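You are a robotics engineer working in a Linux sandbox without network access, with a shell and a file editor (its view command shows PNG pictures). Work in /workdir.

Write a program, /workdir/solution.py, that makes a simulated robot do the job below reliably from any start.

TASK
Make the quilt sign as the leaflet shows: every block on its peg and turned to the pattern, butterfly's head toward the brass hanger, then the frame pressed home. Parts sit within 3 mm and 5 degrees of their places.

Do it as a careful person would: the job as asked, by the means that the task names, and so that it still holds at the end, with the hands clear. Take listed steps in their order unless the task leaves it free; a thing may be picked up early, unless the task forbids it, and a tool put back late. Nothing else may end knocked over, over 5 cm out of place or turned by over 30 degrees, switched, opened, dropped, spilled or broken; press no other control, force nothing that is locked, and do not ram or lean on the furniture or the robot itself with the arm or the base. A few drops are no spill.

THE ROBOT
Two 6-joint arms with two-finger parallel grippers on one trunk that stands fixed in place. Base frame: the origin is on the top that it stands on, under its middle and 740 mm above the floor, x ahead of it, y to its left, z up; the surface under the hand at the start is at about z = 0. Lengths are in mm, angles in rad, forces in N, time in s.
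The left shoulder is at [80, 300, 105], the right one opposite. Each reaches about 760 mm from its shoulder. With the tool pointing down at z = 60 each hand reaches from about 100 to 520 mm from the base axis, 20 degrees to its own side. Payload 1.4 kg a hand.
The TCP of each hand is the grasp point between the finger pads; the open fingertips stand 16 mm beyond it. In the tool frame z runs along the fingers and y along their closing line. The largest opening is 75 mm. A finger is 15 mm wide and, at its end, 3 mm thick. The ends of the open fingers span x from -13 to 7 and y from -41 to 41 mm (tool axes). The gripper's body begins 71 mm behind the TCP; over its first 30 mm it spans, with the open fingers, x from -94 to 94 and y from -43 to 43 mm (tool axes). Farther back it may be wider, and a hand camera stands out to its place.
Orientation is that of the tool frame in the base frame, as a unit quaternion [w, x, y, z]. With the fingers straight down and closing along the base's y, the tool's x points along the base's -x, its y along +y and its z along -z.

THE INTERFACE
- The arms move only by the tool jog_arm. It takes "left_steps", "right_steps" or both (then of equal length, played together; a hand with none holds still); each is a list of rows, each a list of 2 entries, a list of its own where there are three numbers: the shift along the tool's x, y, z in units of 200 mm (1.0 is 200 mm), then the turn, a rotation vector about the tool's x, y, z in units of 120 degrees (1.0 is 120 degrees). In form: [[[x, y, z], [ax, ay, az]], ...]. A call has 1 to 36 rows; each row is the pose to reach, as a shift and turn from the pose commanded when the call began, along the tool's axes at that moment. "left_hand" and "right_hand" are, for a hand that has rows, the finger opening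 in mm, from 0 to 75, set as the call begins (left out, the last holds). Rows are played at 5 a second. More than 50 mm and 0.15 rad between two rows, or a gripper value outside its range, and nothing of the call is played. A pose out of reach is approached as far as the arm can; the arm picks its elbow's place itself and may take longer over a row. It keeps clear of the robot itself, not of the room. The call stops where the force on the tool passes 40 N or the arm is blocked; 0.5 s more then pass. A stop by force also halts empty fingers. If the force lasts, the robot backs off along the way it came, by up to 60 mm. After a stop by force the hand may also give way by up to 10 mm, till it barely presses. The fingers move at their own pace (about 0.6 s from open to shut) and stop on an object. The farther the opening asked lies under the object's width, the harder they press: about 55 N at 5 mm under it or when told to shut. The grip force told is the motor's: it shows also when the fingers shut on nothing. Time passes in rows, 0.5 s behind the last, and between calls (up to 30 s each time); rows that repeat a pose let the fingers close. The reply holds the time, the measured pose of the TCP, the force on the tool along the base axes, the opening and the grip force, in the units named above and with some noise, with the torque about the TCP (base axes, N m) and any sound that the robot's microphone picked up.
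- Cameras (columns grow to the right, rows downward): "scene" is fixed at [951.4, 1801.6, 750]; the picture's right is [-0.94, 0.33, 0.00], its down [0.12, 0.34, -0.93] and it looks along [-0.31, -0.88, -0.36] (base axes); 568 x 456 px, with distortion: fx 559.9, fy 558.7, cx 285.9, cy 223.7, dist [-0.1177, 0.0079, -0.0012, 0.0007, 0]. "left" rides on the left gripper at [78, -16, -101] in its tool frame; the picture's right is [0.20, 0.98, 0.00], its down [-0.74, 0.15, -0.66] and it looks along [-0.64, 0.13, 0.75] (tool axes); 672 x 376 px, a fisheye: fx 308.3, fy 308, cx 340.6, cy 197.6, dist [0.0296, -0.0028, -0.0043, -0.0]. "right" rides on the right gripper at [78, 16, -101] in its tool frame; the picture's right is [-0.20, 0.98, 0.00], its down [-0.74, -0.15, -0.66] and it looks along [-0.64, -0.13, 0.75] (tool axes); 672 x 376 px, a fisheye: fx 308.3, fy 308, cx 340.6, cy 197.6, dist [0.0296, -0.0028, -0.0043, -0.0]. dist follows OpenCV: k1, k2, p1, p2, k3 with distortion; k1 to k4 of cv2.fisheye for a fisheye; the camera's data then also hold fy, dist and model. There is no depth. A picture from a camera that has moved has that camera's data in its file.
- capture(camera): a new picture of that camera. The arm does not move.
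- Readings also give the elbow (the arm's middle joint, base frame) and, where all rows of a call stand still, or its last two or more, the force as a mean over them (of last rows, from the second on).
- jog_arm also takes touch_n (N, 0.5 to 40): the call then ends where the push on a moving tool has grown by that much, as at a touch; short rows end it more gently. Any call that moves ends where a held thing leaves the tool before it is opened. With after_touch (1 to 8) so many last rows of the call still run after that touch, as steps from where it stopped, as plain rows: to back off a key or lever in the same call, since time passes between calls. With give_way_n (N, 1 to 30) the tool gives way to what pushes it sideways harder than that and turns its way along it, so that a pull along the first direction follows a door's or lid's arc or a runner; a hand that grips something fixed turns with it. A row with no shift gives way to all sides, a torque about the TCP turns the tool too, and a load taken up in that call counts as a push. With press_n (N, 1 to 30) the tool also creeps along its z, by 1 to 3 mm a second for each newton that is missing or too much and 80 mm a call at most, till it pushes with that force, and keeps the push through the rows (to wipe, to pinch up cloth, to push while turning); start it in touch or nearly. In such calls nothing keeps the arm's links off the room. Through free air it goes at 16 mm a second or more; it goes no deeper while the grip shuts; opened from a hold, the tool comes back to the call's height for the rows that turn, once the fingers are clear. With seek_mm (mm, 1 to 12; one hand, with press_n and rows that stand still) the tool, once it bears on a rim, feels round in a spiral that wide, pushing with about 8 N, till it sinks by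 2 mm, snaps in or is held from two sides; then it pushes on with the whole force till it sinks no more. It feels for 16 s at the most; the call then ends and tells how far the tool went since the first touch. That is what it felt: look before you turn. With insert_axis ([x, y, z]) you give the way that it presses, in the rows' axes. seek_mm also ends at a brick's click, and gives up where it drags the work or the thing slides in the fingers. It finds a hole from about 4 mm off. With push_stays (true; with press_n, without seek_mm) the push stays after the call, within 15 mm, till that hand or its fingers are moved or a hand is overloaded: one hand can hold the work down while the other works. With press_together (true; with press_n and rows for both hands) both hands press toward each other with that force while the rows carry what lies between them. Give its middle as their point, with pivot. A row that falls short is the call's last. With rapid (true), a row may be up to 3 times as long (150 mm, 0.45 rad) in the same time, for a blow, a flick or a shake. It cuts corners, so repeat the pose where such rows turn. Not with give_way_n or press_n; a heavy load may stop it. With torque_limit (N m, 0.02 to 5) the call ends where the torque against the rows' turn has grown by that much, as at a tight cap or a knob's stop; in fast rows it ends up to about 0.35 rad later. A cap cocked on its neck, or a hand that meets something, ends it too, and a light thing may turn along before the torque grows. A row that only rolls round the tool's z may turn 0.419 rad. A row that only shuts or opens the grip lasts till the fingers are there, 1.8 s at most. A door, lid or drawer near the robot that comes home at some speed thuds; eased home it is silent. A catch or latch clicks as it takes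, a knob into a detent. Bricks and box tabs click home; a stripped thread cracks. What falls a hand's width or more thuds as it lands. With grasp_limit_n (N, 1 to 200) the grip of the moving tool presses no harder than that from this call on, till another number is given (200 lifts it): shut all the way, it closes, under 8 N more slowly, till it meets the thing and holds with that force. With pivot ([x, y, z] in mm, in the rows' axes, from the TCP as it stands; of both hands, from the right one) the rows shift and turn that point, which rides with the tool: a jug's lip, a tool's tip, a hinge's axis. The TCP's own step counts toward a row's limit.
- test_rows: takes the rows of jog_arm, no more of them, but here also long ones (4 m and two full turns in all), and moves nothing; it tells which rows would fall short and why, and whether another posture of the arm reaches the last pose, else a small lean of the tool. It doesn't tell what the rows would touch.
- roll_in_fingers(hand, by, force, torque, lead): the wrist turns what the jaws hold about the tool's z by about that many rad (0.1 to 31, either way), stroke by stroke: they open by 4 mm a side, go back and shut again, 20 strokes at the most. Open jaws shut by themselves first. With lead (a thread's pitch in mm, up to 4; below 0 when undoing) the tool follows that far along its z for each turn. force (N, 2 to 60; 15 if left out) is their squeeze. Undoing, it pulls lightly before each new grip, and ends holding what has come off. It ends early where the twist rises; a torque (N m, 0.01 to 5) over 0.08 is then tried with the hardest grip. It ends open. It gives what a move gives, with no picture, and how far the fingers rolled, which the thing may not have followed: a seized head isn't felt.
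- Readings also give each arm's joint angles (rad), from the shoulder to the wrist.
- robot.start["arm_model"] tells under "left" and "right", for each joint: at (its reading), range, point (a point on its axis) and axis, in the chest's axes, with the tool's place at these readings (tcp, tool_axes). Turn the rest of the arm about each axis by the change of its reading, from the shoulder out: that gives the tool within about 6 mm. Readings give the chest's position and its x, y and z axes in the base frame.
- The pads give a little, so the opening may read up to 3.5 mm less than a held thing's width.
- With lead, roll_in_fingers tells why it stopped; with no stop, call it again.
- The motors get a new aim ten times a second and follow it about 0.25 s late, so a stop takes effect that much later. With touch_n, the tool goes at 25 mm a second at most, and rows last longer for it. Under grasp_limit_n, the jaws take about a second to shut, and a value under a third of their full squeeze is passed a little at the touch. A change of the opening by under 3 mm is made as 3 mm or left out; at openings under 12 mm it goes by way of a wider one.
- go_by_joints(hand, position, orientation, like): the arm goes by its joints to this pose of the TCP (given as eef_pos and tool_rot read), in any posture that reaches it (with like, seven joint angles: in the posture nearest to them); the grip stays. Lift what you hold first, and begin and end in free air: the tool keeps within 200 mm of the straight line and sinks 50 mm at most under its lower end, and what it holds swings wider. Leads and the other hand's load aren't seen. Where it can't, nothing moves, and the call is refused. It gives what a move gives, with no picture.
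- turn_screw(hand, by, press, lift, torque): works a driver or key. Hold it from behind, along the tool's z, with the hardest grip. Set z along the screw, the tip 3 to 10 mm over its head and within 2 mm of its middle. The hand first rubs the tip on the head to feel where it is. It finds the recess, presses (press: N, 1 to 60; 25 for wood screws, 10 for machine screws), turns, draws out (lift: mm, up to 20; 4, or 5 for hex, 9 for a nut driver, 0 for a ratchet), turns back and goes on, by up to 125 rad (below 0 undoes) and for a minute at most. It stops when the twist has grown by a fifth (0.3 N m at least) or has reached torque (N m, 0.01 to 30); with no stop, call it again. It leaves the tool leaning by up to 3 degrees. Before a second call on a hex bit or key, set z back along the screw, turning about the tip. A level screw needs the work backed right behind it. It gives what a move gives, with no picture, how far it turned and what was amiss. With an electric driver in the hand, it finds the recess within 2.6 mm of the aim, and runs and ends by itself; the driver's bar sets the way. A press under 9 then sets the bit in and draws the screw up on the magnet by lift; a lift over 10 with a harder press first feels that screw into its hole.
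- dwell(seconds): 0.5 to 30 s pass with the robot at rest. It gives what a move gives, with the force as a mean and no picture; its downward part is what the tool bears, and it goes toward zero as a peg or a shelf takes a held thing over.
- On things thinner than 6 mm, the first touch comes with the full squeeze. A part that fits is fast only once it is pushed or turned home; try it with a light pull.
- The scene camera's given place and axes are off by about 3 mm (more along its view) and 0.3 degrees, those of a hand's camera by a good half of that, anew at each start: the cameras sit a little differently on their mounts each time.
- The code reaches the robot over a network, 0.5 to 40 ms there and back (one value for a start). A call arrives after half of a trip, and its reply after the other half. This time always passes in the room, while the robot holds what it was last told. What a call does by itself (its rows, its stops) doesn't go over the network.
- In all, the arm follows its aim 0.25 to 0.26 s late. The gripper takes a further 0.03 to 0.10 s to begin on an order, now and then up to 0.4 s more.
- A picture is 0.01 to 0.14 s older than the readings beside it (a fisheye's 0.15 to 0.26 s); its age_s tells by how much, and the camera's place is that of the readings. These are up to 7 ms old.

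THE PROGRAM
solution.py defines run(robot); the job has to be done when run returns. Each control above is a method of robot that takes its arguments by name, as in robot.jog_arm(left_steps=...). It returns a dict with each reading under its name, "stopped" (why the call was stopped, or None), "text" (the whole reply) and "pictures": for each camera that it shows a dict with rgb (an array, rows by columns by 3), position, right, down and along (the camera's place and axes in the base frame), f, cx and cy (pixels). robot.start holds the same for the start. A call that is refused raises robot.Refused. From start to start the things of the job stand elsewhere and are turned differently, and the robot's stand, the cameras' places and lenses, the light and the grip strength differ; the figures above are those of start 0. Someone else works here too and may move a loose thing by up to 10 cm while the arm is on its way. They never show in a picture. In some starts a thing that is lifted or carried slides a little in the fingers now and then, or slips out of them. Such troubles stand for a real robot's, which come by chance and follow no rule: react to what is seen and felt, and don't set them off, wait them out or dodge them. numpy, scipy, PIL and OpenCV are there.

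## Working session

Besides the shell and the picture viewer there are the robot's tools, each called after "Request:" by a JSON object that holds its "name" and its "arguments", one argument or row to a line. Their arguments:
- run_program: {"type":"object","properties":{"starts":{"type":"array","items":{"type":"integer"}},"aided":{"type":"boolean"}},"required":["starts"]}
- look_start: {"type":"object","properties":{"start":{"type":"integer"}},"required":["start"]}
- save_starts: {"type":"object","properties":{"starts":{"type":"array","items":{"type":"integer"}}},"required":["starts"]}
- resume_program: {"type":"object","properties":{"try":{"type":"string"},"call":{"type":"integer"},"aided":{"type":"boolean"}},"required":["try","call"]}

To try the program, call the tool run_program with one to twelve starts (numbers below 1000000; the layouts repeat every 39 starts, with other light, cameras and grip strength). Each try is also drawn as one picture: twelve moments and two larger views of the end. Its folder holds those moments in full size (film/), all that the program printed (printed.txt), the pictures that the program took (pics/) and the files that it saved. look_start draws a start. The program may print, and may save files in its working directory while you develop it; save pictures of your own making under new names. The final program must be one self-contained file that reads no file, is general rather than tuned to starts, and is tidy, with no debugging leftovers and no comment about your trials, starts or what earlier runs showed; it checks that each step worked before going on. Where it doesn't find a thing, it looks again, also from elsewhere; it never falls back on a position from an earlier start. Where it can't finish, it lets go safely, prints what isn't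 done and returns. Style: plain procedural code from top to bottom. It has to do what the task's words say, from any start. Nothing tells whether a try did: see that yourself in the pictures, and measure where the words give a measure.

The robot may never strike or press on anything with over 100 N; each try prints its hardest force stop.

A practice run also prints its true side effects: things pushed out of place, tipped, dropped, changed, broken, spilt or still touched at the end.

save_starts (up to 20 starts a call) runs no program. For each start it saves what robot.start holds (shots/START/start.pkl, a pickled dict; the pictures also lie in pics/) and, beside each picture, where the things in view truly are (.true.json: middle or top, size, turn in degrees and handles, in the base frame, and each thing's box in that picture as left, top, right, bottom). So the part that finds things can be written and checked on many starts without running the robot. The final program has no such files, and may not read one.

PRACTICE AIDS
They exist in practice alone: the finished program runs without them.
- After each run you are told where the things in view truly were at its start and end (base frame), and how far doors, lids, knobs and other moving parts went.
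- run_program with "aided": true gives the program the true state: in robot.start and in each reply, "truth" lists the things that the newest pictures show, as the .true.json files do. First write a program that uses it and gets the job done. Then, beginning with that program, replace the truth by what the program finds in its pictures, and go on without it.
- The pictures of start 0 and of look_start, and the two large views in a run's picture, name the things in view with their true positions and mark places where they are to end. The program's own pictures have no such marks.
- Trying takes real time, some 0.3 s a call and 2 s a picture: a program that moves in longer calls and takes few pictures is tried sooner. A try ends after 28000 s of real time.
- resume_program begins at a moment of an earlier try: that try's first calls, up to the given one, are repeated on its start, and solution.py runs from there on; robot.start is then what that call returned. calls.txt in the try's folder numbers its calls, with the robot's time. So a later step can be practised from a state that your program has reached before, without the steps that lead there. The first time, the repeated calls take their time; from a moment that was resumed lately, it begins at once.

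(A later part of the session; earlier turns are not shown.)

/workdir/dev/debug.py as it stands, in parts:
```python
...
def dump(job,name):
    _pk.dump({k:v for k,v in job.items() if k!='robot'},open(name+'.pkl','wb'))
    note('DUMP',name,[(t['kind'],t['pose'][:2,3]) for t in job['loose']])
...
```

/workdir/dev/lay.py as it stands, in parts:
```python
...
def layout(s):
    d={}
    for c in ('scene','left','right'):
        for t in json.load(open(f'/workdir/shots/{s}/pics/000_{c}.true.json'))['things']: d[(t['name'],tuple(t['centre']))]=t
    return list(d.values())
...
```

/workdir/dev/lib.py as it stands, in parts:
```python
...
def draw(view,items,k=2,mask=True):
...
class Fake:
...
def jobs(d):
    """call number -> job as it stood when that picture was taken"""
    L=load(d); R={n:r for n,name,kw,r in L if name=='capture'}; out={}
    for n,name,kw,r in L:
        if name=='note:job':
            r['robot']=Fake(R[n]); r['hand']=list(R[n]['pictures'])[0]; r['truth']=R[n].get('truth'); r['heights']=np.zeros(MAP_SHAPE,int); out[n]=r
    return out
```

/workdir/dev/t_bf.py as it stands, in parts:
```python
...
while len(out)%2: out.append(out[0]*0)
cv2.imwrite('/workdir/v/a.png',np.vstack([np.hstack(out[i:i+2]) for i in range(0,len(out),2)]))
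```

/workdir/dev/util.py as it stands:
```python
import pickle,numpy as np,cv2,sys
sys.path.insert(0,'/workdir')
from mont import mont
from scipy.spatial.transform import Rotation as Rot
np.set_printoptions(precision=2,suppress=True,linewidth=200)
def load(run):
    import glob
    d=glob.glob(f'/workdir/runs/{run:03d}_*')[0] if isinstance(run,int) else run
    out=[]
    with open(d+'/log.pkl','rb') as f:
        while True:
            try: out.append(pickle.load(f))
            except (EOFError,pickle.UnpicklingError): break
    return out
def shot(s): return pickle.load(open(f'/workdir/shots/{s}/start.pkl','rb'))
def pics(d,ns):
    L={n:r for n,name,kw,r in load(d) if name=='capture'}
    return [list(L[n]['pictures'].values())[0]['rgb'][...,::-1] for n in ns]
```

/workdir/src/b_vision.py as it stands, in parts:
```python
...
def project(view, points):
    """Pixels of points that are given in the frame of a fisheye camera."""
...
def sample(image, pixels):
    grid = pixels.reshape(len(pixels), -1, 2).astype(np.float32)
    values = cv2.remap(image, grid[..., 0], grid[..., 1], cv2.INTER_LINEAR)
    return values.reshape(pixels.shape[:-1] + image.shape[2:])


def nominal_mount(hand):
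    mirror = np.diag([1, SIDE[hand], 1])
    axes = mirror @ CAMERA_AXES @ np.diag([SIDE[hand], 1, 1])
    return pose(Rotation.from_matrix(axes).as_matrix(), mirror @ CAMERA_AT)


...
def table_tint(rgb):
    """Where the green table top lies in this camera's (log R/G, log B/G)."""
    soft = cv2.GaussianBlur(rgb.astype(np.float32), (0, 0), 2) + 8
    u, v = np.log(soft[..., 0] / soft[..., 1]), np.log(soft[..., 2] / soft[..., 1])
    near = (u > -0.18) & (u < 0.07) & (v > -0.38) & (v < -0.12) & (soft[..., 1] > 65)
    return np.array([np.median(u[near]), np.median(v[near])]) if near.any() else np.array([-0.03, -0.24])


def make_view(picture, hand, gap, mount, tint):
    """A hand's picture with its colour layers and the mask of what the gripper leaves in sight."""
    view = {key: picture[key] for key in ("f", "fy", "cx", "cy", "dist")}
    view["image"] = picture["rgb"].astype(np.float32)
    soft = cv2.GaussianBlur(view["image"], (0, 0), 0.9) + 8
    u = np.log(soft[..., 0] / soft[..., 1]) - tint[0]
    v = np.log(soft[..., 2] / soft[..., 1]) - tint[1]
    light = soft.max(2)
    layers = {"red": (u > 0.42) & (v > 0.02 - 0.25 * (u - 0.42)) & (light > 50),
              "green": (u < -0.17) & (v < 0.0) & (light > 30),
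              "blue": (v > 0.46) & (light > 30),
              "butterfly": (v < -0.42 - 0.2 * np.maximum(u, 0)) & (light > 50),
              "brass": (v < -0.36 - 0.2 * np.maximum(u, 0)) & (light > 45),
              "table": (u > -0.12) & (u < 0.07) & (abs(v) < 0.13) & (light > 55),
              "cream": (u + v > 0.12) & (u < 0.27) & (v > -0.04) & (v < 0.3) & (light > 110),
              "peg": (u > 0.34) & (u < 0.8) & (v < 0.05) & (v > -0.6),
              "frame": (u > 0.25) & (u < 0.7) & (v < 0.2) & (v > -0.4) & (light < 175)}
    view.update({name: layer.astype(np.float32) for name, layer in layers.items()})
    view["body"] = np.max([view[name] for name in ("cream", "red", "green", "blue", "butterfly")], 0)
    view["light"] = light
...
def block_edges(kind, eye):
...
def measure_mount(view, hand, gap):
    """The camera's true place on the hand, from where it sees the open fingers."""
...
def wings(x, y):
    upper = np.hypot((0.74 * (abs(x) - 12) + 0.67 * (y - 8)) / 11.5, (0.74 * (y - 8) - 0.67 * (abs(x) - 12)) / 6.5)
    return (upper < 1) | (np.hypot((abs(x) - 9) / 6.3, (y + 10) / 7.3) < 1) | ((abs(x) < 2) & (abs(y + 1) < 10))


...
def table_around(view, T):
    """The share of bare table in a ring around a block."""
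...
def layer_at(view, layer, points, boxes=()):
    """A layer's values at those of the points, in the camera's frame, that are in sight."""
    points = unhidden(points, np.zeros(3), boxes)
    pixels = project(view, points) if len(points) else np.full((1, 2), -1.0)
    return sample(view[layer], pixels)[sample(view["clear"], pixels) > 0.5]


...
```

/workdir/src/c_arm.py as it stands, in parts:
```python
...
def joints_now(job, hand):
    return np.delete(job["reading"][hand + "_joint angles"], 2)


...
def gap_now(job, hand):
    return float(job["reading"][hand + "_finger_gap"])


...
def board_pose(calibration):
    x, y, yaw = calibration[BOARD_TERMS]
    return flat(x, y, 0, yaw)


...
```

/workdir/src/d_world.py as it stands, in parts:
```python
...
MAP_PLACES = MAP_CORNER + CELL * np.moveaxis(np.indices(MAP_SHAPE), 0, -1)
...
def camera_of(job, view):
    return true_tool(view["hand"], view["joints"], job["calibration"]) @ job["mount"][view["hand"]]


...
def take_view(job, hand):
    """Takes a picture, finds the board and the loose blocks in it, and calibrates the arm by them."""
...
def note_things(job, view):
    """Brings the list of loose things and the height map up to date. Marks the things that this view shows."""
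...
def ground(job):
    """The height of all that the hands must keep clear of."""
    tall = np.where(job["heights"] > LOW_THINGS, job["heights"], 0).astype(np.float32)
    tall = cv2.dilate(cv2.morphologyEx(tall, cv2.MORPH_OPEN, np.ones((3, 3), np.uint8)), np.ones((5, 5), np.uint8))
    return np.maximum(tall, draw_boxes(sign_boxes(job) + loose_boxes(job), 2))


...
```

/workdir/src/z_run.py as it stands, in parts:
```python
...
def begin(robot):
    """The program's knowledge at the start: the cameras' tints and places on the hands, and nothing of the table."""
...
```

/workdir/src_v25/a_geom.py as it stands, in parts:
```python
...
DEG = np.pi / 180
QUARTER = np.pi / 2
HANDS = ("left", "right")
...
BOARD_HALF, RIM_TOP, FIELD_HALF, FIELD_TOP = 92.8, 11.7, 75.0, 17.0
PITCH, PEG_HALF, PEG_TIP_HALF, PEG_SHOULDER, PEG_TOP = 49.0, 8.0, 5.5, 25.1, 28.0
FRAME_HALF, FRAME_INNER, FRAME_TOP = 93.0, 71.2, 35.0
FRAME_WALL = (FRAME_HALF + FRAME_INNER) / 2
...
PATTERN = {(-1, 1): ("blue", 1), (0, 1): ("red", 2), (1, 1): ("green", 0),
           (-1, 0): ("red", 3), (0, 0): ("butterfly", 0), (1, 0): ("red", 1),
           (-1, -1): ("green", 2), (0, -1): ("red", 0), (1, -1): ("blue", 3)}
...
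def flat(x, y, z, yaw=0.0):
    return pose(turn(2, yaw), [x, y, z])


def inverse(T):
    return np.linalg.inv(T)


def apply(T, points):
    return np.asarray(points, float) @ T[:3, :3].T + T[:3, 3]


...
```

Request:
{"name": "save_starts", "arguments": {
  "starts": [1080,1081,1082,1083,1084,1085,1086,1087,1088,1089,1090,1091,1092,1093,1094,1095,1096,1097,1098,1099]
}}

```text
shots/1080: start.pkl, pics/000_scene.true.json, pics/000_right.true.json, pics/000_left.true.json
shots/1081: start.pkl, pics/000_scene.true.json, pics/000_right.true.json, pics/000_left.true.json
shots/1082: start.pkl, pics/000_scene.true.json, pics/000_right.true.json, pics/000_left.true.json
shots/1083: start.pkl, pics/000_scene.true.json, pics/000_right.true.json, pics/000_left.true.json
shots/1084: start.pkl, pics/000_scene.true.json, pics/000_right.true.json, pics/000_left.true.json
shots/1085: start.pkl, pics/000_scene.true.json, pics/000_right.true.json, pics/000_left.true.json
shots/1086: start.pkl, pics/000_scene.true.json, pics/000_right.true.json, pics/000_left.true.json
shots/1087: start.pkl, pics/000_scene.true.json, pics/000_right.true.json, pics/000_left.true.json
shots/1088: start.pkl, pics/000_scene.true.json, pics/000_right.true.json, pics/000_left.true.json
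shots/1089: start.pkl, pics/000_scene.true.json, pics/000_right.true.json, pics/000_left.true.json
shots/1090: start.pkl, pics/000_scene.true.json, pics/000_right.true.json, pics/000_left.true.json
shots/1091: start.pkl, pics/000_scene.true.json, pics/000_right.true.json, pics/000_left.true.json
shots/1092: start.pkl, pics/000_scene.true.json, pics/000_right.true.json, pics/000_left.true.json
shots/1093: start.pkl, pics/000_scene.true.json, pics/000_right.true.json, pics/000_left.true.json
shots/1094: start.pkl, pics/000_scene.true.json, pics/000_right.true.json, pics/000_left.true.json
shots/1095: start.pkl, pics/000_scene.true.json, pics/000_right.true.json, pics/000_left.true.json
shots/1096: start.pkl, pics/000_scene.true.json, pics/000_right.true.json, pics/000_left.true.json
shots/1097: start.pkl, pics/000_scene.true.json, pics/000_right.true.json, pics/000_left.true.json
shots/1098: start.pkl, pics/000_scene.true.json, pics/000_right.true.json, pics/000_left.true.json
shots/1099: start.pkl, pics/000_scene.true.json, pics/000_right.true.json, pics/000_left.true.json
```

```bash
cd /workdir/dev; cat > t_ex.py <<'EOF'
from lib import *
import os
rows=[]
S=[(int(s),pickle.load(open(f'/workdir/shots/{s}/start.pkl','rb'))) for s in os.listdir('/workdir/shots')]
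for d in sorted(glob.glob('/workdir/runs/0*')):
    s=int(d.split('start')[1])
    if s not in [a for a,_ in S] and os.path.exists(d+'/log.pkl'):
        S.append((s,pickle.load(open(d+'/log.pkl','rb'))[3]))
ims={}
for s,st in S:
    for h in HANDS:
        rgb=st['pictures'][h]['rgb']; t=table_tint(rgb)
        soft=cv2.GaussianBlur(rgb.astype(np.float32),(0,0),2)+8
        u,v=np.log(soft[...,0]/soft[...,1])-t[0],np.log(soft[...,2]/soft[...,1])-t[1]
        m=(abs(u)<0.04)&(abs(v)<0.06)&(soft[...,1]>65)
        g=np.percentile(soft[...,1][m]-8,[50,90]) if m.any() else [0,0]
        rows.append((g[0],g[1],s,h,t,m.mean())); ims[s,h]=rgb
rows.sort(key=lambda r:r[0])
print(len(rows),np.percentile([r[0] for r in rows],[0,1,5,25,50,75,90,95,99,100]))
for r in rows[:8]+rows[-22:]: print(int(r[0]),int(r[1]),r[2],r[3],r[4],round(r[5],2))
T=np.array([r[4] for r in rows]); print(np.percentile(T,[0,1,5,50,95,99,100],axis=0).T)
print([(int(r[0]),int(r[1]),r[3]) for r in rows if r[2]==78])
out=[]
for r in rows[:4]+rows[-8:]:
    im=ims[r[2],r[3]][...,::-1].copy(); cv2.putText(im,f'{r[2]}{r[3][0]}',(5,30),0,1,(0,0,255),2); out.append(cv2.resize(im,None,fx=.75,fy=.75,interpolation=cv2.INTER_AREA))
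cv2.imwrite('/workdir/v/a.png',np.vstack([np.hstack(out[i:i+3]) for i in range(0,12,3)]))
EOF
python3 t_ex.py
```

```text
322 [ 99.81 111.42 119.62 134.39 146.9  159.44 173.35 183.14 202.51 250.15]
99 106 44 left [-0.07 -0.22] 0.5
105 132 1073 right [-0.05 -0.29] 0.54
107 125 8 right [-0.02 -0.27] 0.52
111 122 1024 left [-0.   -0.26] 0.44
111 134 1032 right [-0.04 -0.23] 0.31
111 128 30 right [-0.05 -0.27] 0.54
113 134 29 right [-0.13 -0.18] 0.54
114 127 65 right [-0.05 -0.32] 0.5
180 196 1062 left [-0.06 -0.22] 0.51
180 193 33 left [-0.05 -0.19] 0.33
181 201 10 right [-0.04 -0.24] 0.48
181 205 56 right [ 0.01 -0.26] 0.35
181 192 1099 left [-0.09 -0.18] 0.29
183 210 1009 right [-0.11 -0.16] 0.32
184 199 1010 left [-0.06 -0.24] 0.56
185 209 13 left [-0.02 -0.26] 0.53
187 213 1017 left [-0.04 -0.23] 0.42
189 205 37 left [-0.   -0.27] 0.45
189 208 87 left [-0.04 -0.26] 0.51
190 214 1038 left [-0.1  -0.18] 0.51
193 206 56 left [-0.02 -0.23] 0.31
193 212 1069 left [-0.11 -0.19] 0.52
194 215 1009 left [-0.02 -0.21] 0.56
195 210 1070 right [-0.07 -0.18] 0.37
196 215 80 left [-0.05 -0.21] 0.56
198 221 35 left [-0.07 -0.18] 0.59
203 226 1004 left [-0.02 -0.23] 0.5
207 216 1076 left [-0.07 -0.16] 0.33
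223 237 1061 left [-0.02 -0.23] 0.49
250 254 78 left [ 0.   -0.24] 0.43
[[-0.14 -0.13 -0.1  -0.04  0.01  0.03  0.07]
 [-0.35 -0.32 -0.3  -0.24 -0.18 -0.16 -0.15]]
[(169, 193, 'right'), (250, 254, 'left')]
```

View /workdir/v/a.png

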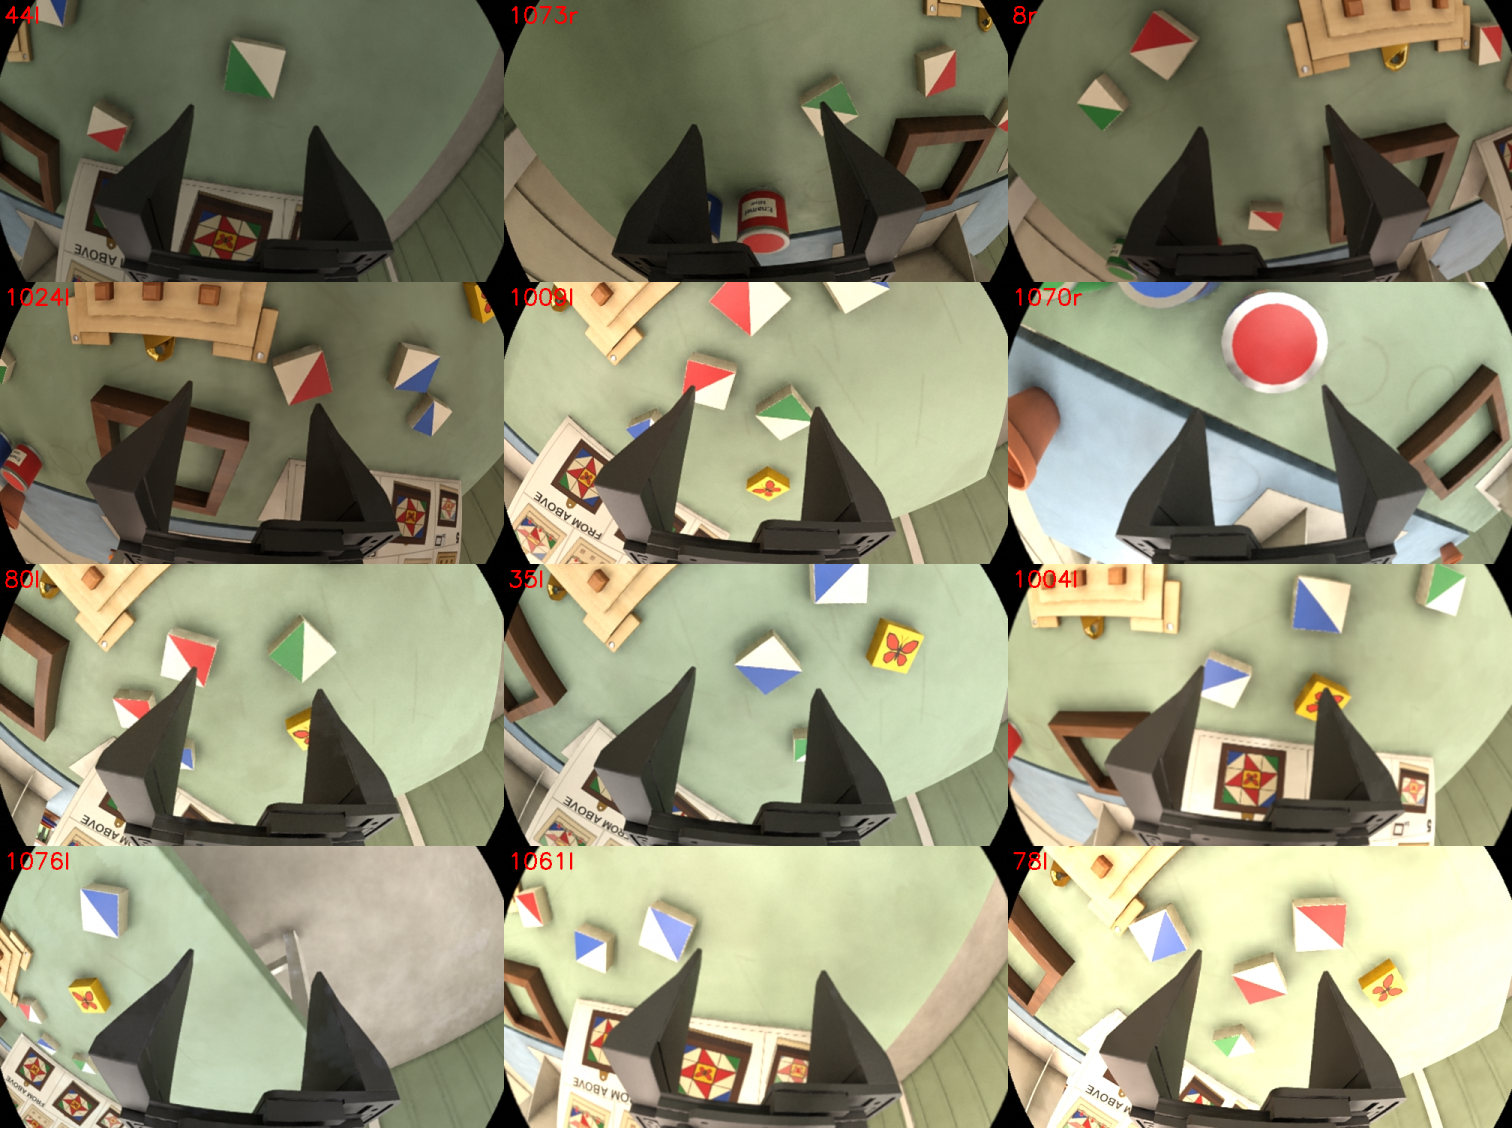

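```bash
cd /workdir/dev; cat > t_col.py <<'EOF'
from lib import *
import os
from scipy.ndimage import binary_dilation
X,Y=np.meshgrid(*[np.arange(-21,22,1.0)]*2)
W=wings(X,Y); plain=~binary_dilation(W,iterations=4)
data={k:[] for k in ('yellow','wing','red','green','blue','cream','board','peg','tablep')}
def grab(view,T,pts,key,s):
    px=project(view,apply(T,pts)); ok=sample(view['clear'],px)>0.5
    if ok.sum()>=max(3,len(pts)*0.5):
        c=np.median(sample(view['image'],px)[ok],0)
        data[key].append((s,*c,np.median(sample(view['redness'],px)[ok]),np.median(sample(view['blueness'],px)[ok]),np.linalg.norm(T[:3,3])))
top=lambda m:np.c_[X[m],Y[m],np.full(m.sum(),20.)]
for d in sorted(glob.glob('/workdir/runs/026*')+glob.glob('/workdir/runs/021*')+glob.glob('/workdir/runs/025_start56')+glob.glob('/workdir/runs/025_start65')):
    s=int(d.split('start')[1]); J=jobs(d)
    for n,job in list(J.items()):
        if n>300: break
        h=job['hand']; pic=job['robot'].r['pictures'][h]
        view=make_view(pic,h,gap_now(job,h),job['mount'][h],job['tint'][h]); view.update(hand=h,joints=joints_now(job,h))
        if job['held']: continue
        ci=inverse(camera_of(job,view))
        L=[(t['kind'],t['pose']) for t in job['loose'] if not t['askew']]
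        if s==78: L.append(('butterfly',flat(455,459,0,55*DEG)))
        for k,P in L:
            T=ci@P
            if np.linalg.norm(T[:3,3])>480 or k=='frame': continue
            if k=='butterfly': grab(view,T,top(plain),'yellow',s); grab(view,T,top(~binary_dilation(~W,iterations=2)),'wing',s)
            else: grab(view,T,top(X+Y>10),k,s); grab(view,T,top(X+Y<-10),'cream',s)
        if job['board_found'] and n>14:
            T=ci@board_pose(job['calibration'])
            if np.linalg.norm(T[:3,3])<450:
                for k in range(4): grab(view,T@flat(0,0,0,k*QUARTER),np.c_[np.full(9,86),np.linspace(-50,50,9),np.full(9,RIM_TOP)],'board',s)
                for sl in PATTERN:
                    if sl not in job['placed']: grab(view,T@flat(sl[0]*PITCH,sl[1]*PITCH,0),np.array([[x,y,27] for x in(-2,2) for y in(-2,2)]),'peg',s)
pickle.dump(data,open('/tmp/col.pkl','wb'))
EOF
time python3 t_col.py; cat > t_col2.py <<'EOF'
from lib import *
data=pickle.load(open('/tmp/col.pkl','rb'))
col={'yellow':(0,200,255),'wing':(200,100,255),'red':(0,0,255),'green':(0,160,0),'blue':(255,0,0),'cream':(160,160,160),'board':(60,110,150),'peg':(0,0,0)}
ims=[]
for mode in range(2):
    im=np.full((800,800,3),255,np.uint8)
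    if mode==0: f=lambda r:(int(250+r[4]*330),int(400-r[5]*280))
    else: f=lambda r:(int(r[2]*3),int(400-r[5]*280))
    for g in np.arange(-1.4,1.41,0.2):
        y=int(400-g*280); cv2.line(im,(0,y),(800,y),(230,230,230)); cv2.putText(im,f'{g:.1f}',(0,y),0,.4,(0,0,0))
        x=int(250+g*330)
        if mode==0: cv2.line(im,(x,0),(x,800),(230,230,230)); cv2.putText(im,f'{g:.1f}',(x,790),0,.4,(0,0,0))
    if mode:
        for g in range(0,256,50): cv2.line(im,(g*3,0),(g*3,800),(230,230,230)); cv2.putText(im,str(g),(g*3,790),0,.4,(0,0,0))
    for k,c in col.items():
        for r in data[k]: cv2.circle(im,f(r),3 if r[0]==78 else 1,c,1 if r[0]==78 else -1)
    ims.append(im)
cv2.imwrite('/workdir/v/a.png',np.hstack(ims))
for r in data['yellow']:
    if r[0]==78: print(np.array(r))
EOF
python3 t_col2.py
```

```text
[ 78.   245.36 246.72 160.77   0.01  -0.14 396.59]
[ 78.   254.57 254.01 180.1    0.01  -0.09 479.21]
[ 78.   254.41 254.08 190.81   0.    -0.04 382.44]
[ 78.   254.68 254.15 196.5    0.    -0.02 356.07]
[ 78.   255.   254.7  216.07   0.     0.07 354.56]
[ 78.   255.   254.97 154.09   0.    -0.25 212.97]
[ 78.   255.   254.99 162.91   0.    -0.2  166.11]
[ 78.   255.   254.85 162.46   0.    -0.21 446.47]
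[ 78.   255.   254.75 144.33   0.    -0.32 401.77]
[ 78.   255.   254.95 188.51   0.    -0.06 364.83]
[ 78.   255.   255.   139.99   0.    -0.34 286.87]
[ 78.   255.   254.6  136.67   0.    -0.37 408.54]
[ 78.   255.   254.98 171.46   0.    -0.16 424.37]
[ 78.   255.   254.84 168.52   0.    -0.17 446.54]
[ 78.   255.   254.54 149.95   0.    -0.28 402.92]
[ 78.   255.   255.   171.     0.    -0.15 364.76]
[ 78.   255.   255.   128.     0.    -0.43 285.87]
[ 78.   255.   254.67 149.35   0.    -0.29 410.64]
[ 78.   255.   254.72 151.84   0.01  -0.26 424.92]
real	0m43.566s
user	0m36.710s
sys	0m1.324s
```

View /workdir/v/a.png

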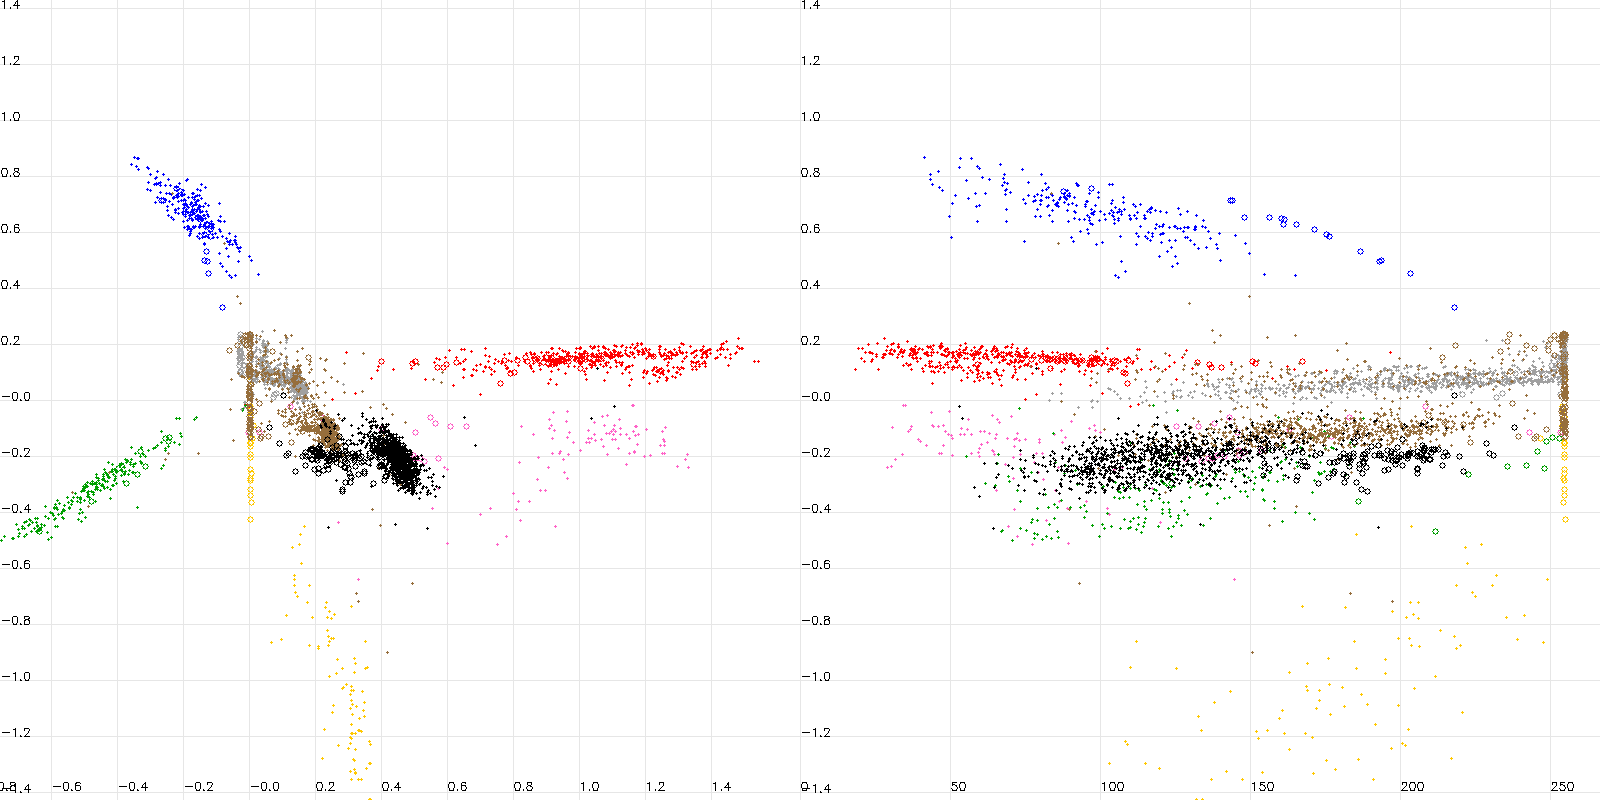

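```bash
cd /workdir; python3 - <<'EOF'
p='src/b_vision.py'; s=open(p).read()
s=s.replace('''    light = soft.max(2)
''','''    light = soft.max(2)
    glare = np.clip((soft[..., :2].min(2) - 243) / 20, 0, 1)
''')
s=s.replace('''"butterfly": (v < -0.42 - 0.2 * np.maximum(u, 0)) & (light > 50),''','''"butterfly": (v < -0.42 - 0.2 * np.maximum(u, 0) + 0.3 * glare) & (light > 50),''')
open(p,'w').write(s)
EOF
cd dev; python3 t_bf.py /workdir/runs/026_start78 455,459 butterfly | sed 's/np.int64//g; s/tint.*mask//' 
cat > t_gain.py <<'EOF'
from lib import *
import copy
def regain(r,g):
    r=dict(r); r['pictures']={k:dict(p,rgb=np.clip(p['rgb']*g[k],0,255).astype(np.uint8)) if k in g else p for k,p in r.get('pictures',{}).items()}; return r
def level(rgb):
    t=table_tint(rgb); soft=cv2.GaussianBlur(rgb.astype(np.float32),(0,0),2)+8
    u,v=np.log(soft[...,0]/soft[...,1])-t[0],np.log(soft[...,2]/soft[...,1])-t[1]
    return np.median(soft[...,1][(abs(u)<0.04)&(abs(v)<0.06)&(soft[...,1]>65)])-8
import json
def run1(d,target):
    L=[x for x in load(d) if not x[1].startswith('note')][:40]; st=L[0][3]; s=int(d.split('start')[1])
    g={h:(target/level(st['pictures'][h]['rgb']) if target else 1) for h in HANDS}
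    class R: Refused=KeyError; start=regain(st,g)
    global go_to_joints
    go_to_joints=lambda *a:None
    job=begin(R); views=[]; shares=[measure_mount(make_view(R.start['pictures'][h],h,gap_now(job,h),nominal_mount(h),job['tint'][h]),h,gap_now(job,h))[1] for h in HANDS]
    for n,name,kw,r in [x for x in L if x[1]=='capture'][:8]:
        r=regain(r,g); job['robot']=Fake(r); job['reading']=r; views.append(take_view(job,kw['camera']))
    for v in views: note_things(job,v)
    tr={}
    for f in glob.glob(f'/workdir/shots/{s%39}/pics/*.true.json'):
        for t in json.load(open(f))['things']: tr[t['name'],tuple(t['centre'])]=t
    miss=[];extra=list(job['loose'])
    for (nm,c),t in tr.items():
        k='frame' if 'frame' in nm else nm.split()[0] if 'block' in nm else None
        if k:
            m=[x for x in extra if x['kind']==k and np.hypot(*(x['pose'][:2,3]-c[:2]))<20]
            if m: extra=[x for x in extra if x is not m[0]]
            else: miss.append(k)
    near=np.linalg.norm(MAP_PLACES-[250,0],axis=-1)<380
    print(s,target,'mount',np.round(shares,2),'board',job['board_found'],sum(v['board'] is not None for v in views),job['calibration'][22:].round(2),'miss',miss,'extra',[(x['kind'],x['pose'][:2,3].round()) for x in extra],'bare',round((job['heights'][near]==0).mean(),2),'tall',round((ground(job)[near]>45).mean(),2),flush=True)
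for d in sys.argv[2:]:
    for t in sys.argv[1].split(','): run1(glob.glob('/workdir/runs/'+d)[0],int(t))
EOF
(python3 t_gain.py 0,80,215,250 026_start78 026_start80 026_start82 026_start84 > /tmp/g1 2>&1 &) ; time python3 t_gain.py 0,80,215,250 026_start85 026_start87 026_start89 026_start90; sleep 5; cat /tmp/g1
```

```text
5 left range 383 ((260), (227))  0.33 [(array([437., 450.]), np.float64(0.96), 66, np.float64(1.08))]
11 left range 468 ((626), (150))  0.01 []
33 left range 373 ((513), (272))  0.02 []
37 left range 349 ((537), (321))  0.0 []
43 left range 356 ((526), (302))  0.0 []
79 left range 633 ((616), (298))  0.21 []
82 left range 624 ((634), (324))  0.31 []
86 left range 631 ((628), (309))  0.25 []
100 left range 196 ((533), (18))  0.0 [(array([457., 460.]), np.float64(0.96), 54, np.float64(1.07))]
103 left range 151 ((584), (43))  0.0 [(array([456., 458.]), np.float64(0.89), 58, np.float64(1.21))]
107 left range 172 ((548), (30))  0.0 [(array([454., 460.]), np.float64(0.88), 57, np.float64(1.13))]
124 left range 435 ((554), (197))  0.05 [(array([452., 458.]), np.float64(0.9), 80, np.float64(1.14))]
127 left range 389 ((367), (238))  0.07 [(array([453., 458.]), np.float64(0.87), 87, np.float64(1.11))]
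135 right range 795 ((635), (261))  0.28 []
158 left range 353 ((591), (161))  0.01 []
164 left range 271 ((212), (156))  0.04 [(array([455., 456.]), np.float64(0.98), 70, np.float64(1.16))]
173 left range 479 ((644), (148))  0.0 []
176 left range 424 ((484), (238))  0.08 []
179 left range 396 ((287), (246))  0.08 [(array([455., 458.]), np.float64(0.96), 95, np.float64(1.15))]
182 left range 412 ((101), (164))  0.08 []
187 right range 829 ((143), (329))  0.25 []
208 right range 794 ((634), (261))  0.14 []
219 left range 435 ((551), (202))  0.05 [(array([451., 458.]), np.float64(0.9), 80, np.float64(1.11))]
222 left range 390 ((367), (242))  0.07 [(array([453., 456.]), np.float64(0.9), 90, np.float64(1.08))]
231 left range 353 ((590), (160))  0.0 [(array([453., 456.]), np.float64(0.93), 85, np.float64(1.22))]
237 left range 270 ((216), (161))  0.05 [(array([455., 457.]), np.float64(1.0), 60, np.float64(1.19))]
251 right range 830 ((143), (328))  0.25 []
277 left range 478 ((642), (150))  0.0 []
283 left range 398 ((287), (250))  0.05 [(array([453., 457.]), np.float64(0.98), 96, np.float64(1.12))]
286 left range 413 ((101), (168))  0.06 [(array([455., 456.]), np.float64(0.95), 94, np.float64(1.16))]
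Traceback (most recent call last):
  File "/workdir/dev/t_gain.py", line 33, in <module>
    for t in sys.argv[1].split(','): run1(glob.glob('/workdir/runs/'+d)[0],int(t))
                                     ~~~~^^^^^^^^^^^^^^^^^^^^^^^^^^^^^^^^^^^^^^^^^
  File "/workdir/dev/t_gain.py", line 16, in run1
    job=begin(R); views=[]; shares=[measure_mount(make_view(R.start['pictures'][h],h,gap_now(job,h),nominal_mount(h),job['tint'][h]),h,gap_now(job,h))[1] for h in HANDS]
  File "/workdir/src/z_run.py", line 17, in begin
    go_to_joints(job, hand, raised(job, hand, tool_now(job, hand), 45))
    ~~~~~~~~~~~~^^^^^^^^^^^^^^^^^^^^^^^^^^^^^^^^^^^^^^^^^^^^^^^^^^^^^^^
  File "/workdir/src/f_move.py", line 9, in go_to_joints
    job["reading"] = job["robot"].go_by_joints(hand=hand, position=T[:3, 3].tolist(), orientation=[w, x, y, z],
                     ^^^^^^^^^^^^^^^^^^^^^^^^^
AttributeError: type object 'R' has no attribute 'go_by_joints'Traceback (most recent call last):
  File "/workdir/dev/t_gain.py", line 33, in <module>
    for t in sys.argv[1].split(','): run1(glob.glob('/workdir/runs/'+d)[0],int(t))
                                     ~~~~^^^^^^^^^^^^^^^^^^^^^^^^^^^^^^^^^^^^^^^^^
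  File "/workdir/dev/t_gain.py", line 16, in run1
    job=begin(R); views=[]; shares=[measure_mount(make_view(R.start['pictures'][h],h,gap_now(job,h),nominal_mount(h),job['tint'][h]),h,gap_now(job,h))[1] for h in HANDS]
  File "/workdir/src/z_run.py", line 17, in begin
    go_to_joints(job, hand, raised(job, hand, tool_now(job, hand), 45))
    ~~~~~~~~~~~~^^^^^^^^^^^^^^^^^^^^^^^^^^^^^^^^^^^^^^^^^^^^^^^^^^^^^^^
  File "/workdir/src/f_move.py", line 9, in go_to_joints
    job["reading"] = job["robot"].go_by_joints(hand=hand, position=T[:3, 3].tolist(), orientation=[w, x, y, z],
                     ^^^^^^^^^^^^^^^^^^^^^^^^^
AttributeError: type object 'R' has no attribute 'go_by_joints'

real	0m1.049s
user	0m0.872s
sys	0m0.155s
```

```bash
cd /workdir/dev; sed -i 's/^    global go_to_joints$/    import lib/; s/^    go_to_joints=lambda \*a:None/    lib.go_to_joints=lambda *a:None/' t_gain.py
export OMP_NUM_THREADS=1 OPENBLAS_NUM_THREADS=1
python3 t_gain.py 0,80,215,250 026_start78 026_start80 026_start82 026_start84 > /tmp/g1 2>&1 & time python3 t_gain.py 0,80,215,250 026_start85 026_start87 026_start89 026_start90; wait; cat /tmp/g1
```

```text
Traceback (most recent call last):
  File "/workdir/dev/t_gain.py", line 33, in <module>
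    for t in sys.argv[1].split(','): run1(glob.glob('/workdir/runs/'+d)[0],int(t))
                                     ~~~~^^^^^^^^^^^^^^^^^^^^^^^^^^^^^^^^^^^^^^^^^
  File "/workdir/dev/t_gain.py", line 18, in run1
    r=regain(r,g); job['robot']=Fake(r); job['reading']=r; views.append(take_view(job,kw['camera']))
                                                                        ~~~~~~~~~^^^^^^^^^^^^^^^^^^
  File "/workdir/src/d_world.py", line 49, in take_view
    view = make_view(picture, hand, gap_now(job, hand), job["mount"][hand], job["tint"][hand])
                                    ~~~~~~~^^^^^^^^^^^
  File "/workdir/src/c_arm.py", line 130, in gap_now
    return float(job["reading"][hand + "_finger_gap"])
                 ~~~~~~~~~~~~~~^^^^^^^^^^^^^^^^^^^^^^
KeyError: 'left_finger_gap'Traceback (most recent call last):
  File "/workdir/dev/t_gain.py", line 33, in <module>
    for t in sys.argv[1].split(','): run1(glob.glob('/workdir/runs/'+d)[0],int(t))
                                     ~~~~^^^^^^^^^^^^^^^^^^^^^^^^^^^^^^^^^^^^^^^^^
  File "/workdir/dev/t_gain.py", line 18, in run1
    r=regain(r,g); job['robot']=Fake(r); job['reading']=r; views.append(take_view(job,kw['camera']))
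                                                                        ~~~~~~~~~^^^^^^^^^^^^^^^^^^
  File "/workdir/src/d_world.py", line 49, in take_view
    view = make_view(picture, hand, gap_now(job, hand), job["mount"][hand], job["tint"][hand])
                                    ~~~~~~~^^^^^^^^^^^
  File "/workdir/src/c_arm.py", line 130, in gap_now
    return float(job["reading"][hand + "_finger_gap"])
                 ~~~~~~~~~~~~~~^^^^^^^^^^^^^^^^^^^^^^
KeyError: 'left_finger_gap'

real	0m0.970s
user	0m0.766s
sys	0m0.170s
```

```bash
cd /workdir/dev; sed -i "s/job\['reading'\]=r; views/job['reading']=L[n-1][3]; views/" t_gain.py
export OMP_NUM_THREADS=1 OPENBLAS_NUM_THREADS=1
python3 t_gain.py 0,80,215,250 026_start78 026_start80 026_start82 026_start84 > /tmp/g1 2>&1 & time python3 t_gain.py 0,80,215,250 026_start85 026_start87 026_start89 026_start90; wait; cat /tmp/g1
```

```text
85 0 mount [0.99 0.92] board True 4 [357.12 207.72  -2.35] miss [] extra [] bare 0.66 tall 0.19
85 80 mount [0.99 0.91] board True 4 [357.12 207.73  -2.35] miss [] extra [] bare 0.64 tall 0.2
85 215 mount [0.99 0.94] board True 4 [356.64 207.57  -2.35] miss [] extra [] bare 0.66 tall 0.2
85 250 mount [0.99 0.94] board True 5 [356.09 207.3   -2.35] miss ['frame'] extra [] bare 0.71 tall 0.25
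87 0 mount [0.9  0.95] board True 3 [306.13 -99.01  -1.58] miss ['red'] extra [('red', array([460.,  98.]))] bare 0.68 tall 0.2
87 80 mount [0.9  0.95] board True 3 [306.14 -99.    -1.58] miss ['red', 'frame'] extra [('frame', array([544., -83.])), ('red', array([458.,  98.]))] bare 0.67 tall 0.21
87 215 mount [0.92 0.92] board True 3 [305.9  -99.44  -1.58] miss ['red', 'frame'] extra [('red', array([458.,  98.])), ('frame', array([543., -83.]))] bare 0.74 tall 0.2
87 250 mount [0.92 0.91] board True 3 [305.67 -99.12  -1.57] miss ['red', 'red', 'frame'] extra [('red', array([458.,  98.])), ('red', array([ 459., -383.]))] bare 0.69 tall 0.24
89 0 mount [0.94 0.87] board True 3 [305.18 -99.44  -1.57] miss [] extra [] bare 0.69 tall 0.2
89 80 mount [0.92 0.85] board True 3 [305.16 -99.44  -1.57] miss [] extra [] bare 0.69 tall 0.2
89 215 mount [0.96 0.87] board True 3 [304.84 -99.79  -1.57] miss ['frame'] extra [] bare 0.7 tall 0.22
89 250 mount [0.96 0.87] board True 3 [304.88 -99.57  -1.57] miss ['frame'] extra [] bare 0.65 tall 0.27
90 0 mount [0.91 0.95] board True 6 [304.61 -49.03  -1.57] miss [] extra [] bare 0.65 tall 0.2
90 80 mount [0.91 0.95] board True 6 [304.65 -48.96  -1.57] miss [] extra [] bare 0.65 tall 0.2
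90 215 mount [0.91 0.95] board True 6 [304.46 -48.43  -1.57] miss ['frame'] extra [('red', array([613., 257.]))] bare 0.71 tall 0.23
90 250 mount [0.91 0.95] board True 3 [305.55 -49.22  -1.58] miss ['frame'] extra [] bare 0.47 tall 0.42
78 0 mount [0.96 0.97] board True 5 [285.03 136.98  -2.36] miss [] extra [] bare 0.75 tall 0.17
78 80 mount [0.96 0.97] board True 5 [285.09 136.91  -2.36] miss ['butterfly'] extra [] bare 0.74 tall 0.17
78 215 mount [0.96 0.99] board True 5 [285.12 136.75  -2.36] miss ['butterfly', 'frame'] extra [] bare 0.76 tall 0.2
78 250 mount [0.96 0.99] board True 5 [285.03 136.74  -2.36] miss ['frame'] extra [] bare 0.75 tall 0.2
80 0 mount [0.97 0.96] board True 5 [286.23 136.76  -2.36] miss ['butterfly'] extra [] bare 0.69 tall 0.17
80 80 mount [0.97 0.92] board True 5 [286.22 136.77  -2.36] miss ['butterfly'] extra [] bare 0.68 tall 0.17
80 215 mount [0.97 0.97] board True 5 [286.3  136.24  -2.36] miss [] extra [] bare 0.73 tall 0.18
80 250 mount [0.97 0.99] board True 5 [286.07 136.35  -2.36] miss ['frame'] extra [] bare 0.74 tall 0.2
82 0 mount [0.86 0.92] board True 3 [305.72 -98.76  -1.57] miss [] extra [] bare 0.64 tall 0.23
82 80 mount [0.86 0.92] board True 3 [305.69 -98.76  -1.57] miss [] extra [] bare 0.64 tall 0.24
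82 215 mount [0.87 0.94] board True 3 [305.11 -99.31  -1.57] miss ['frame'] extra [] bare 0.71 tall 0.24
82 250 mount [0.86 0.94] board True 3 [305.1  -99.19  -1.57] miss ['frame'] extra [] bare 0.7 tall 0.24
84 0 mount [0.92 0.94] board True 6 [305.36  -0.37  -1.57] miss [] extra [('butterfly', array([207., 142.]))] bare 0.64 tall 0.19
84 80 mount [0.92 0.94] board True 6 [305.37  -0.37  -1.57] miss [] extra [('butterfly', array([207., 142.]))] bare 0.63 tall 0.19
84 215 mount [0.92 0.94] board True 6 [305.    -0.34  -1.57] miss ['frame'] extra [('butterfly', array([206., 142.]))] bare 0.69 tall 0.22
84 250 mount [0.92 0.94] board True 6 [305.    -0.43  -1.57] miss ['frame'] extra [('butterfly', array([205., 143.]))] bare 0.6 tall 0.28
real	2m7.724s
user	3m55.351s
sys	0m5.987s
```

```bash
cd /workdir/dev; cat > t_g2.py <<'EOF'
import sys; args=sys.argv[1:]; sys.argv=sys.argv[:1]
exec(open('t_gain.py').read().split('def run1')[0])
def views_of(d,target):
    d=glob.glob('/workdir/runs/'+d)[0]
    L=[x for x in load(d) if not x[1].startswith('note')][:40]; st=L[0][3]
    g={h:(target/level(st['pictures'][h]['rgb']) if target else 1) for h in HANDS}
    class R: Refused=KeyError; start=regain(st,g)
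    import lib; lib.go_to_joints=lambda *a:None
    job=begin(R); views=[]
    for n,name,kw,r in [x for x in L if x[1]=='capture'][:8]:
        r=regain(r,g); job['robot']=Fake(r); job['reading']=L[n-1][3]; views.append(take_view(job,kw['camera']))
    return job,views
if __name__=='__main__':
    job,views=views_of('026_start90',215); out=[]
    for v in views:
        for f in v['fits']:
            P=(camera_of(job,v)@f['pose'])[:3,3]
            if np.hypot(*(P[:2]-[613,257]))<60:
                print(P,f['share'],f['count'],f['face'],f['range'],table_around(v,f['pose']),job['tint'])
                out.append(draw(v,[(f['pose'],lambda e:block_edges(f['kind'],e))]))
                out.append(cv2.resize(np.dstack([v['frame'],v['table'],v['red']]).astype(np.uint8)*255,None,fx=2,fy=2))
    cv2.imwrite('/workdir/v/a.png',np.vstack(out[:2]))
EOF
python3 t_g2.py
cat > t_frc.py <<'EOF'
from lib import *
exec(open('t_gain.py').read().split('def run1')[0].split('import copy')[1])
for d in sorted(glob.glob('/workdir/runs/026*')+glob.glob('/workdir/runs/021*')+glob.glob('/workdir/runs/025*')):
    s=int(d.split('start')[1]); J=jobs(d); st=pickle.load(open(d+'/log.pkl','rb'))[3]
    lv={h:level(st['pictures'][h]['rgb'])+8 for h in HANDS}; F={h:[] for h in HANDS}; B={h:[] for h in HANDS}; TB={h:[] for h in HANDS}
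    later=[j for n,j in J.items() if n>28][0]; fr=[t for t in later['loose'] if t['kind']=='frame']
    for n,job in list(J.items())[:8]:
        h=job['hand']; pic=job['robot'].r['pictures'][h]
        view=make_view(pic,h,gap_now(job,h),job['mount'][h],job['tint'][h]); view.update(hand=h,joints=joints_now(job,h))
        ci=inverse(camera_of(later,view)); TB[h].append(np.median(view['light'][view['table']*view['clear']>0]))
        for O,P,x,z in ([(F,fr[0]['pose'],FRAME_WALL,FRAME_TOP)] if fr else [])+[(B,board_pose(later['calibration']),86,RIM_TOP)]:
            if np.linalg.norm((ci@P)[:3,3])>560: continue
            pts=np.vstack([apply(ci@P@flat(0,0,0,k*QUARTER),np.c_[np.full(9,x),np.linspace(-60,60,9),np.full(9,z)]) for k in range(4)])
            O[h]+=list(layer_at(view,'light',pts))
    print(s,*[f"{h[0]} {lv[h]:.0f} table {np.array(TB[h])/lv[h]} frame {np.percentile(F[h] or [0],[10,50,90])/lv[h]} board {np.percentile(B[h] or [0],[10,50])/lv[h]} |" for h in HANDS])
EOF
python3 t_frc.py
```

```text
[613.   256.81  -1.56] 0.7986348122866894 29 0.9083333333333333 602.3417413933859 0.51896423 {'left': array([-0.01, -0.23], dtype=float32), 'right': array([-0.06, -0.22], dtype=float32)}
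19 l 155 table [1.03 1.03 0.98 1.11] frame [0.82 0.86 0.9 ] board [1.5  1.63] | r 142 table [0.97 1.06 1.05 1.03] frame [0. 0. 0.] board [1.5 1.6] |
27 l 158 table [1.06 1.05 1.09 0.94] frame [0.79 0.84 0.91] board [1.39 1.47] | r 136 table [0.99 1.17 1.09 1.1 ] frame [0.86 0.93 0.98] board [1.56 1.65] |
28 l 169 table [1.04 1.19 1.02 0.99] frame [0.84 0.92 0.99] board [1.38 1.55] | r 161 table [0.93 1.05 0.98 0.97] frame [0.77 0.83 0.94] board [1.37 1.42] |
32 l 174 table [0.96 1.06 1.03 0.98] frame [0. 0. 0.] board [1.38 1.48] | r 148 table [0.88 0.93 1.05 1.04] frame [0. 0. 0.] board [1.47 1.57] |
34 l 137 table [1.01 1.05 1.02 0.9 ] frame [0.6  0.76 0.8 ] board [1.3  1.43] | r 147 table [0.95 1.21 1.15 1.15] frame [0.82 0.9  0.99] board [1.56 1.66] |
8 l 153 table [1.17 1.15 1.12 1.08] frame [0. 0. 0.] board [0.91 1.4 ] | r 116 table [1.09 1.1  1.25 1.19] frame [1.02 1.12 1.19] board [1.78 1.9 ] |
40 l 168 table [1.1  1.06 0.92 0.87] frame [0.8  0.87 0.94] board [1.3  1.52] | r 159 table [1.   1.11 1.09 0.98] frame [0.8  0.88 0.93] board [1.42 1.52] |
54 l 137 table [1.1  1.13 1.18 1.07] frame [0. 0. 0.] board [1.06 1.65] | r 157 table [0.94 1.03 1.08 1.1 ] frame [0.89 0.96 1.06] board [1.63 1.67] |
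56 l 201 table [0.95 0.94 0.9  0.83] frame [0. 0. 0.] board [1.26 1.29] | r 190 table [0.89 0.89 0.89 0.89] frame [0. 0. 0.] board [1.34 1.36] |
61 l 146 table [0.91 0.98 1.   1.  ] frame [0. 0. 0.] board [1.   1.38] | r 135 table [1.01 1.01 1.22 1.13] frame [0.8  0.88 0.93] board [1.53 1.64] |
62 l 148 table [1.13 0.97 0.92 0.81] frame [0.67 0.79 0.91] board [1.24 1.37] | r 133 table [0.93 1.14 1.14 1.04] frame [0.85 0.95 1.06] board [1.54 1.66] |
65 l 158 table [1.03 1.03 0.99 1.  ] frame [0. 0. 0.] board [1.34 1.4 ] | r 122 table [1.12 0.99 1.11 1.07] frame [0. 0. 0.] board [1.57 1.67] |
74 l 162 table [1.18 1.15 1.14 1.03] frame [0.92 1.03 1.1 ] board [1.51 1.56] | r 181 table [1.03 1.15 1.05 1.07] frame [0.86 0.91 0.99] board [1.39 1.42] |
75 l 166 table [1.14 1.01 1.03 0.91] frame [0.77 0.86 1.  ] board [1.47 1.56] | r 131 table [0.98 1.09 1.08 1.08] frame [0.92 0.96 1.02] board [1.63 1.73] |
78 l 258 table [0.96 0.99 1.02 0.88] frame [0.75 0.86 1.  ] board [1.02 1.02] | r 178 table [0.92 1.09 1.   1.04] frame [0.86 0.93 1.02] board [1.45 1.48] |
80 l 204 table [0.98 0.91 1.01 0.97] frame [0.75 0.87 0.99] board [1.24 1.28] | r 168 table [1.03 0.95 0.95 1.13] frame [0.78 0.85 1.03] board [1.32 1.39] |
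82 l 155 table [1.21 1.07 1.03 1.05] frame [0. 0. 0.] board [1.21 1.54] | r 146 table [0.91 0.98 1.03 1.07] frame [0.83 0.88 0.91] board [1.46 1.56] |
84 l 132 table [1.06 1.16 1.01 1.12] frame [0. 0. 0.] board [1.45 1.6 ] | r 157 table [0.95 0.96 1.1  1.  ] frame [0.9  0.92 0.99] board [1.41 1.56] |
85 l 160 table [1.02 0.93 0.97 0.89] frame [0.71 0.8  0.83] board [1.25 1.38] | r 158 table [0.92 1.15 1.01 1.19] frame [0.84 0.99 1.06] board [1.53 1.65] |
87 l 198 table [1.05 1.03 0.97 1.02] frame [0.32 0.73 0.94] board [0.87 1.24] | r 163 table [1.04 0.99 1.08 1.08] frame [0.96 1.03 1.1 ] board [1.58 1.6 ] |
89 l 166 table [1.1  1.01 1.06 1.05] frame [0. 0. 0.] board [0.88 1.33] | r 174 table [0.98 1.02 1.11 1.12] frame [0.89 0.92 0.94] board [1.45 1.5 ] |
90 l 147 table [1.14 1.13 1.12 1.14] frame [0.89 0.95 1.  ] board [1.63 1.71] | r 135 table [1.03 1.13 1.15 1.14] frame [0.99 1.03 1.07] board [1.58 1.73] |
```

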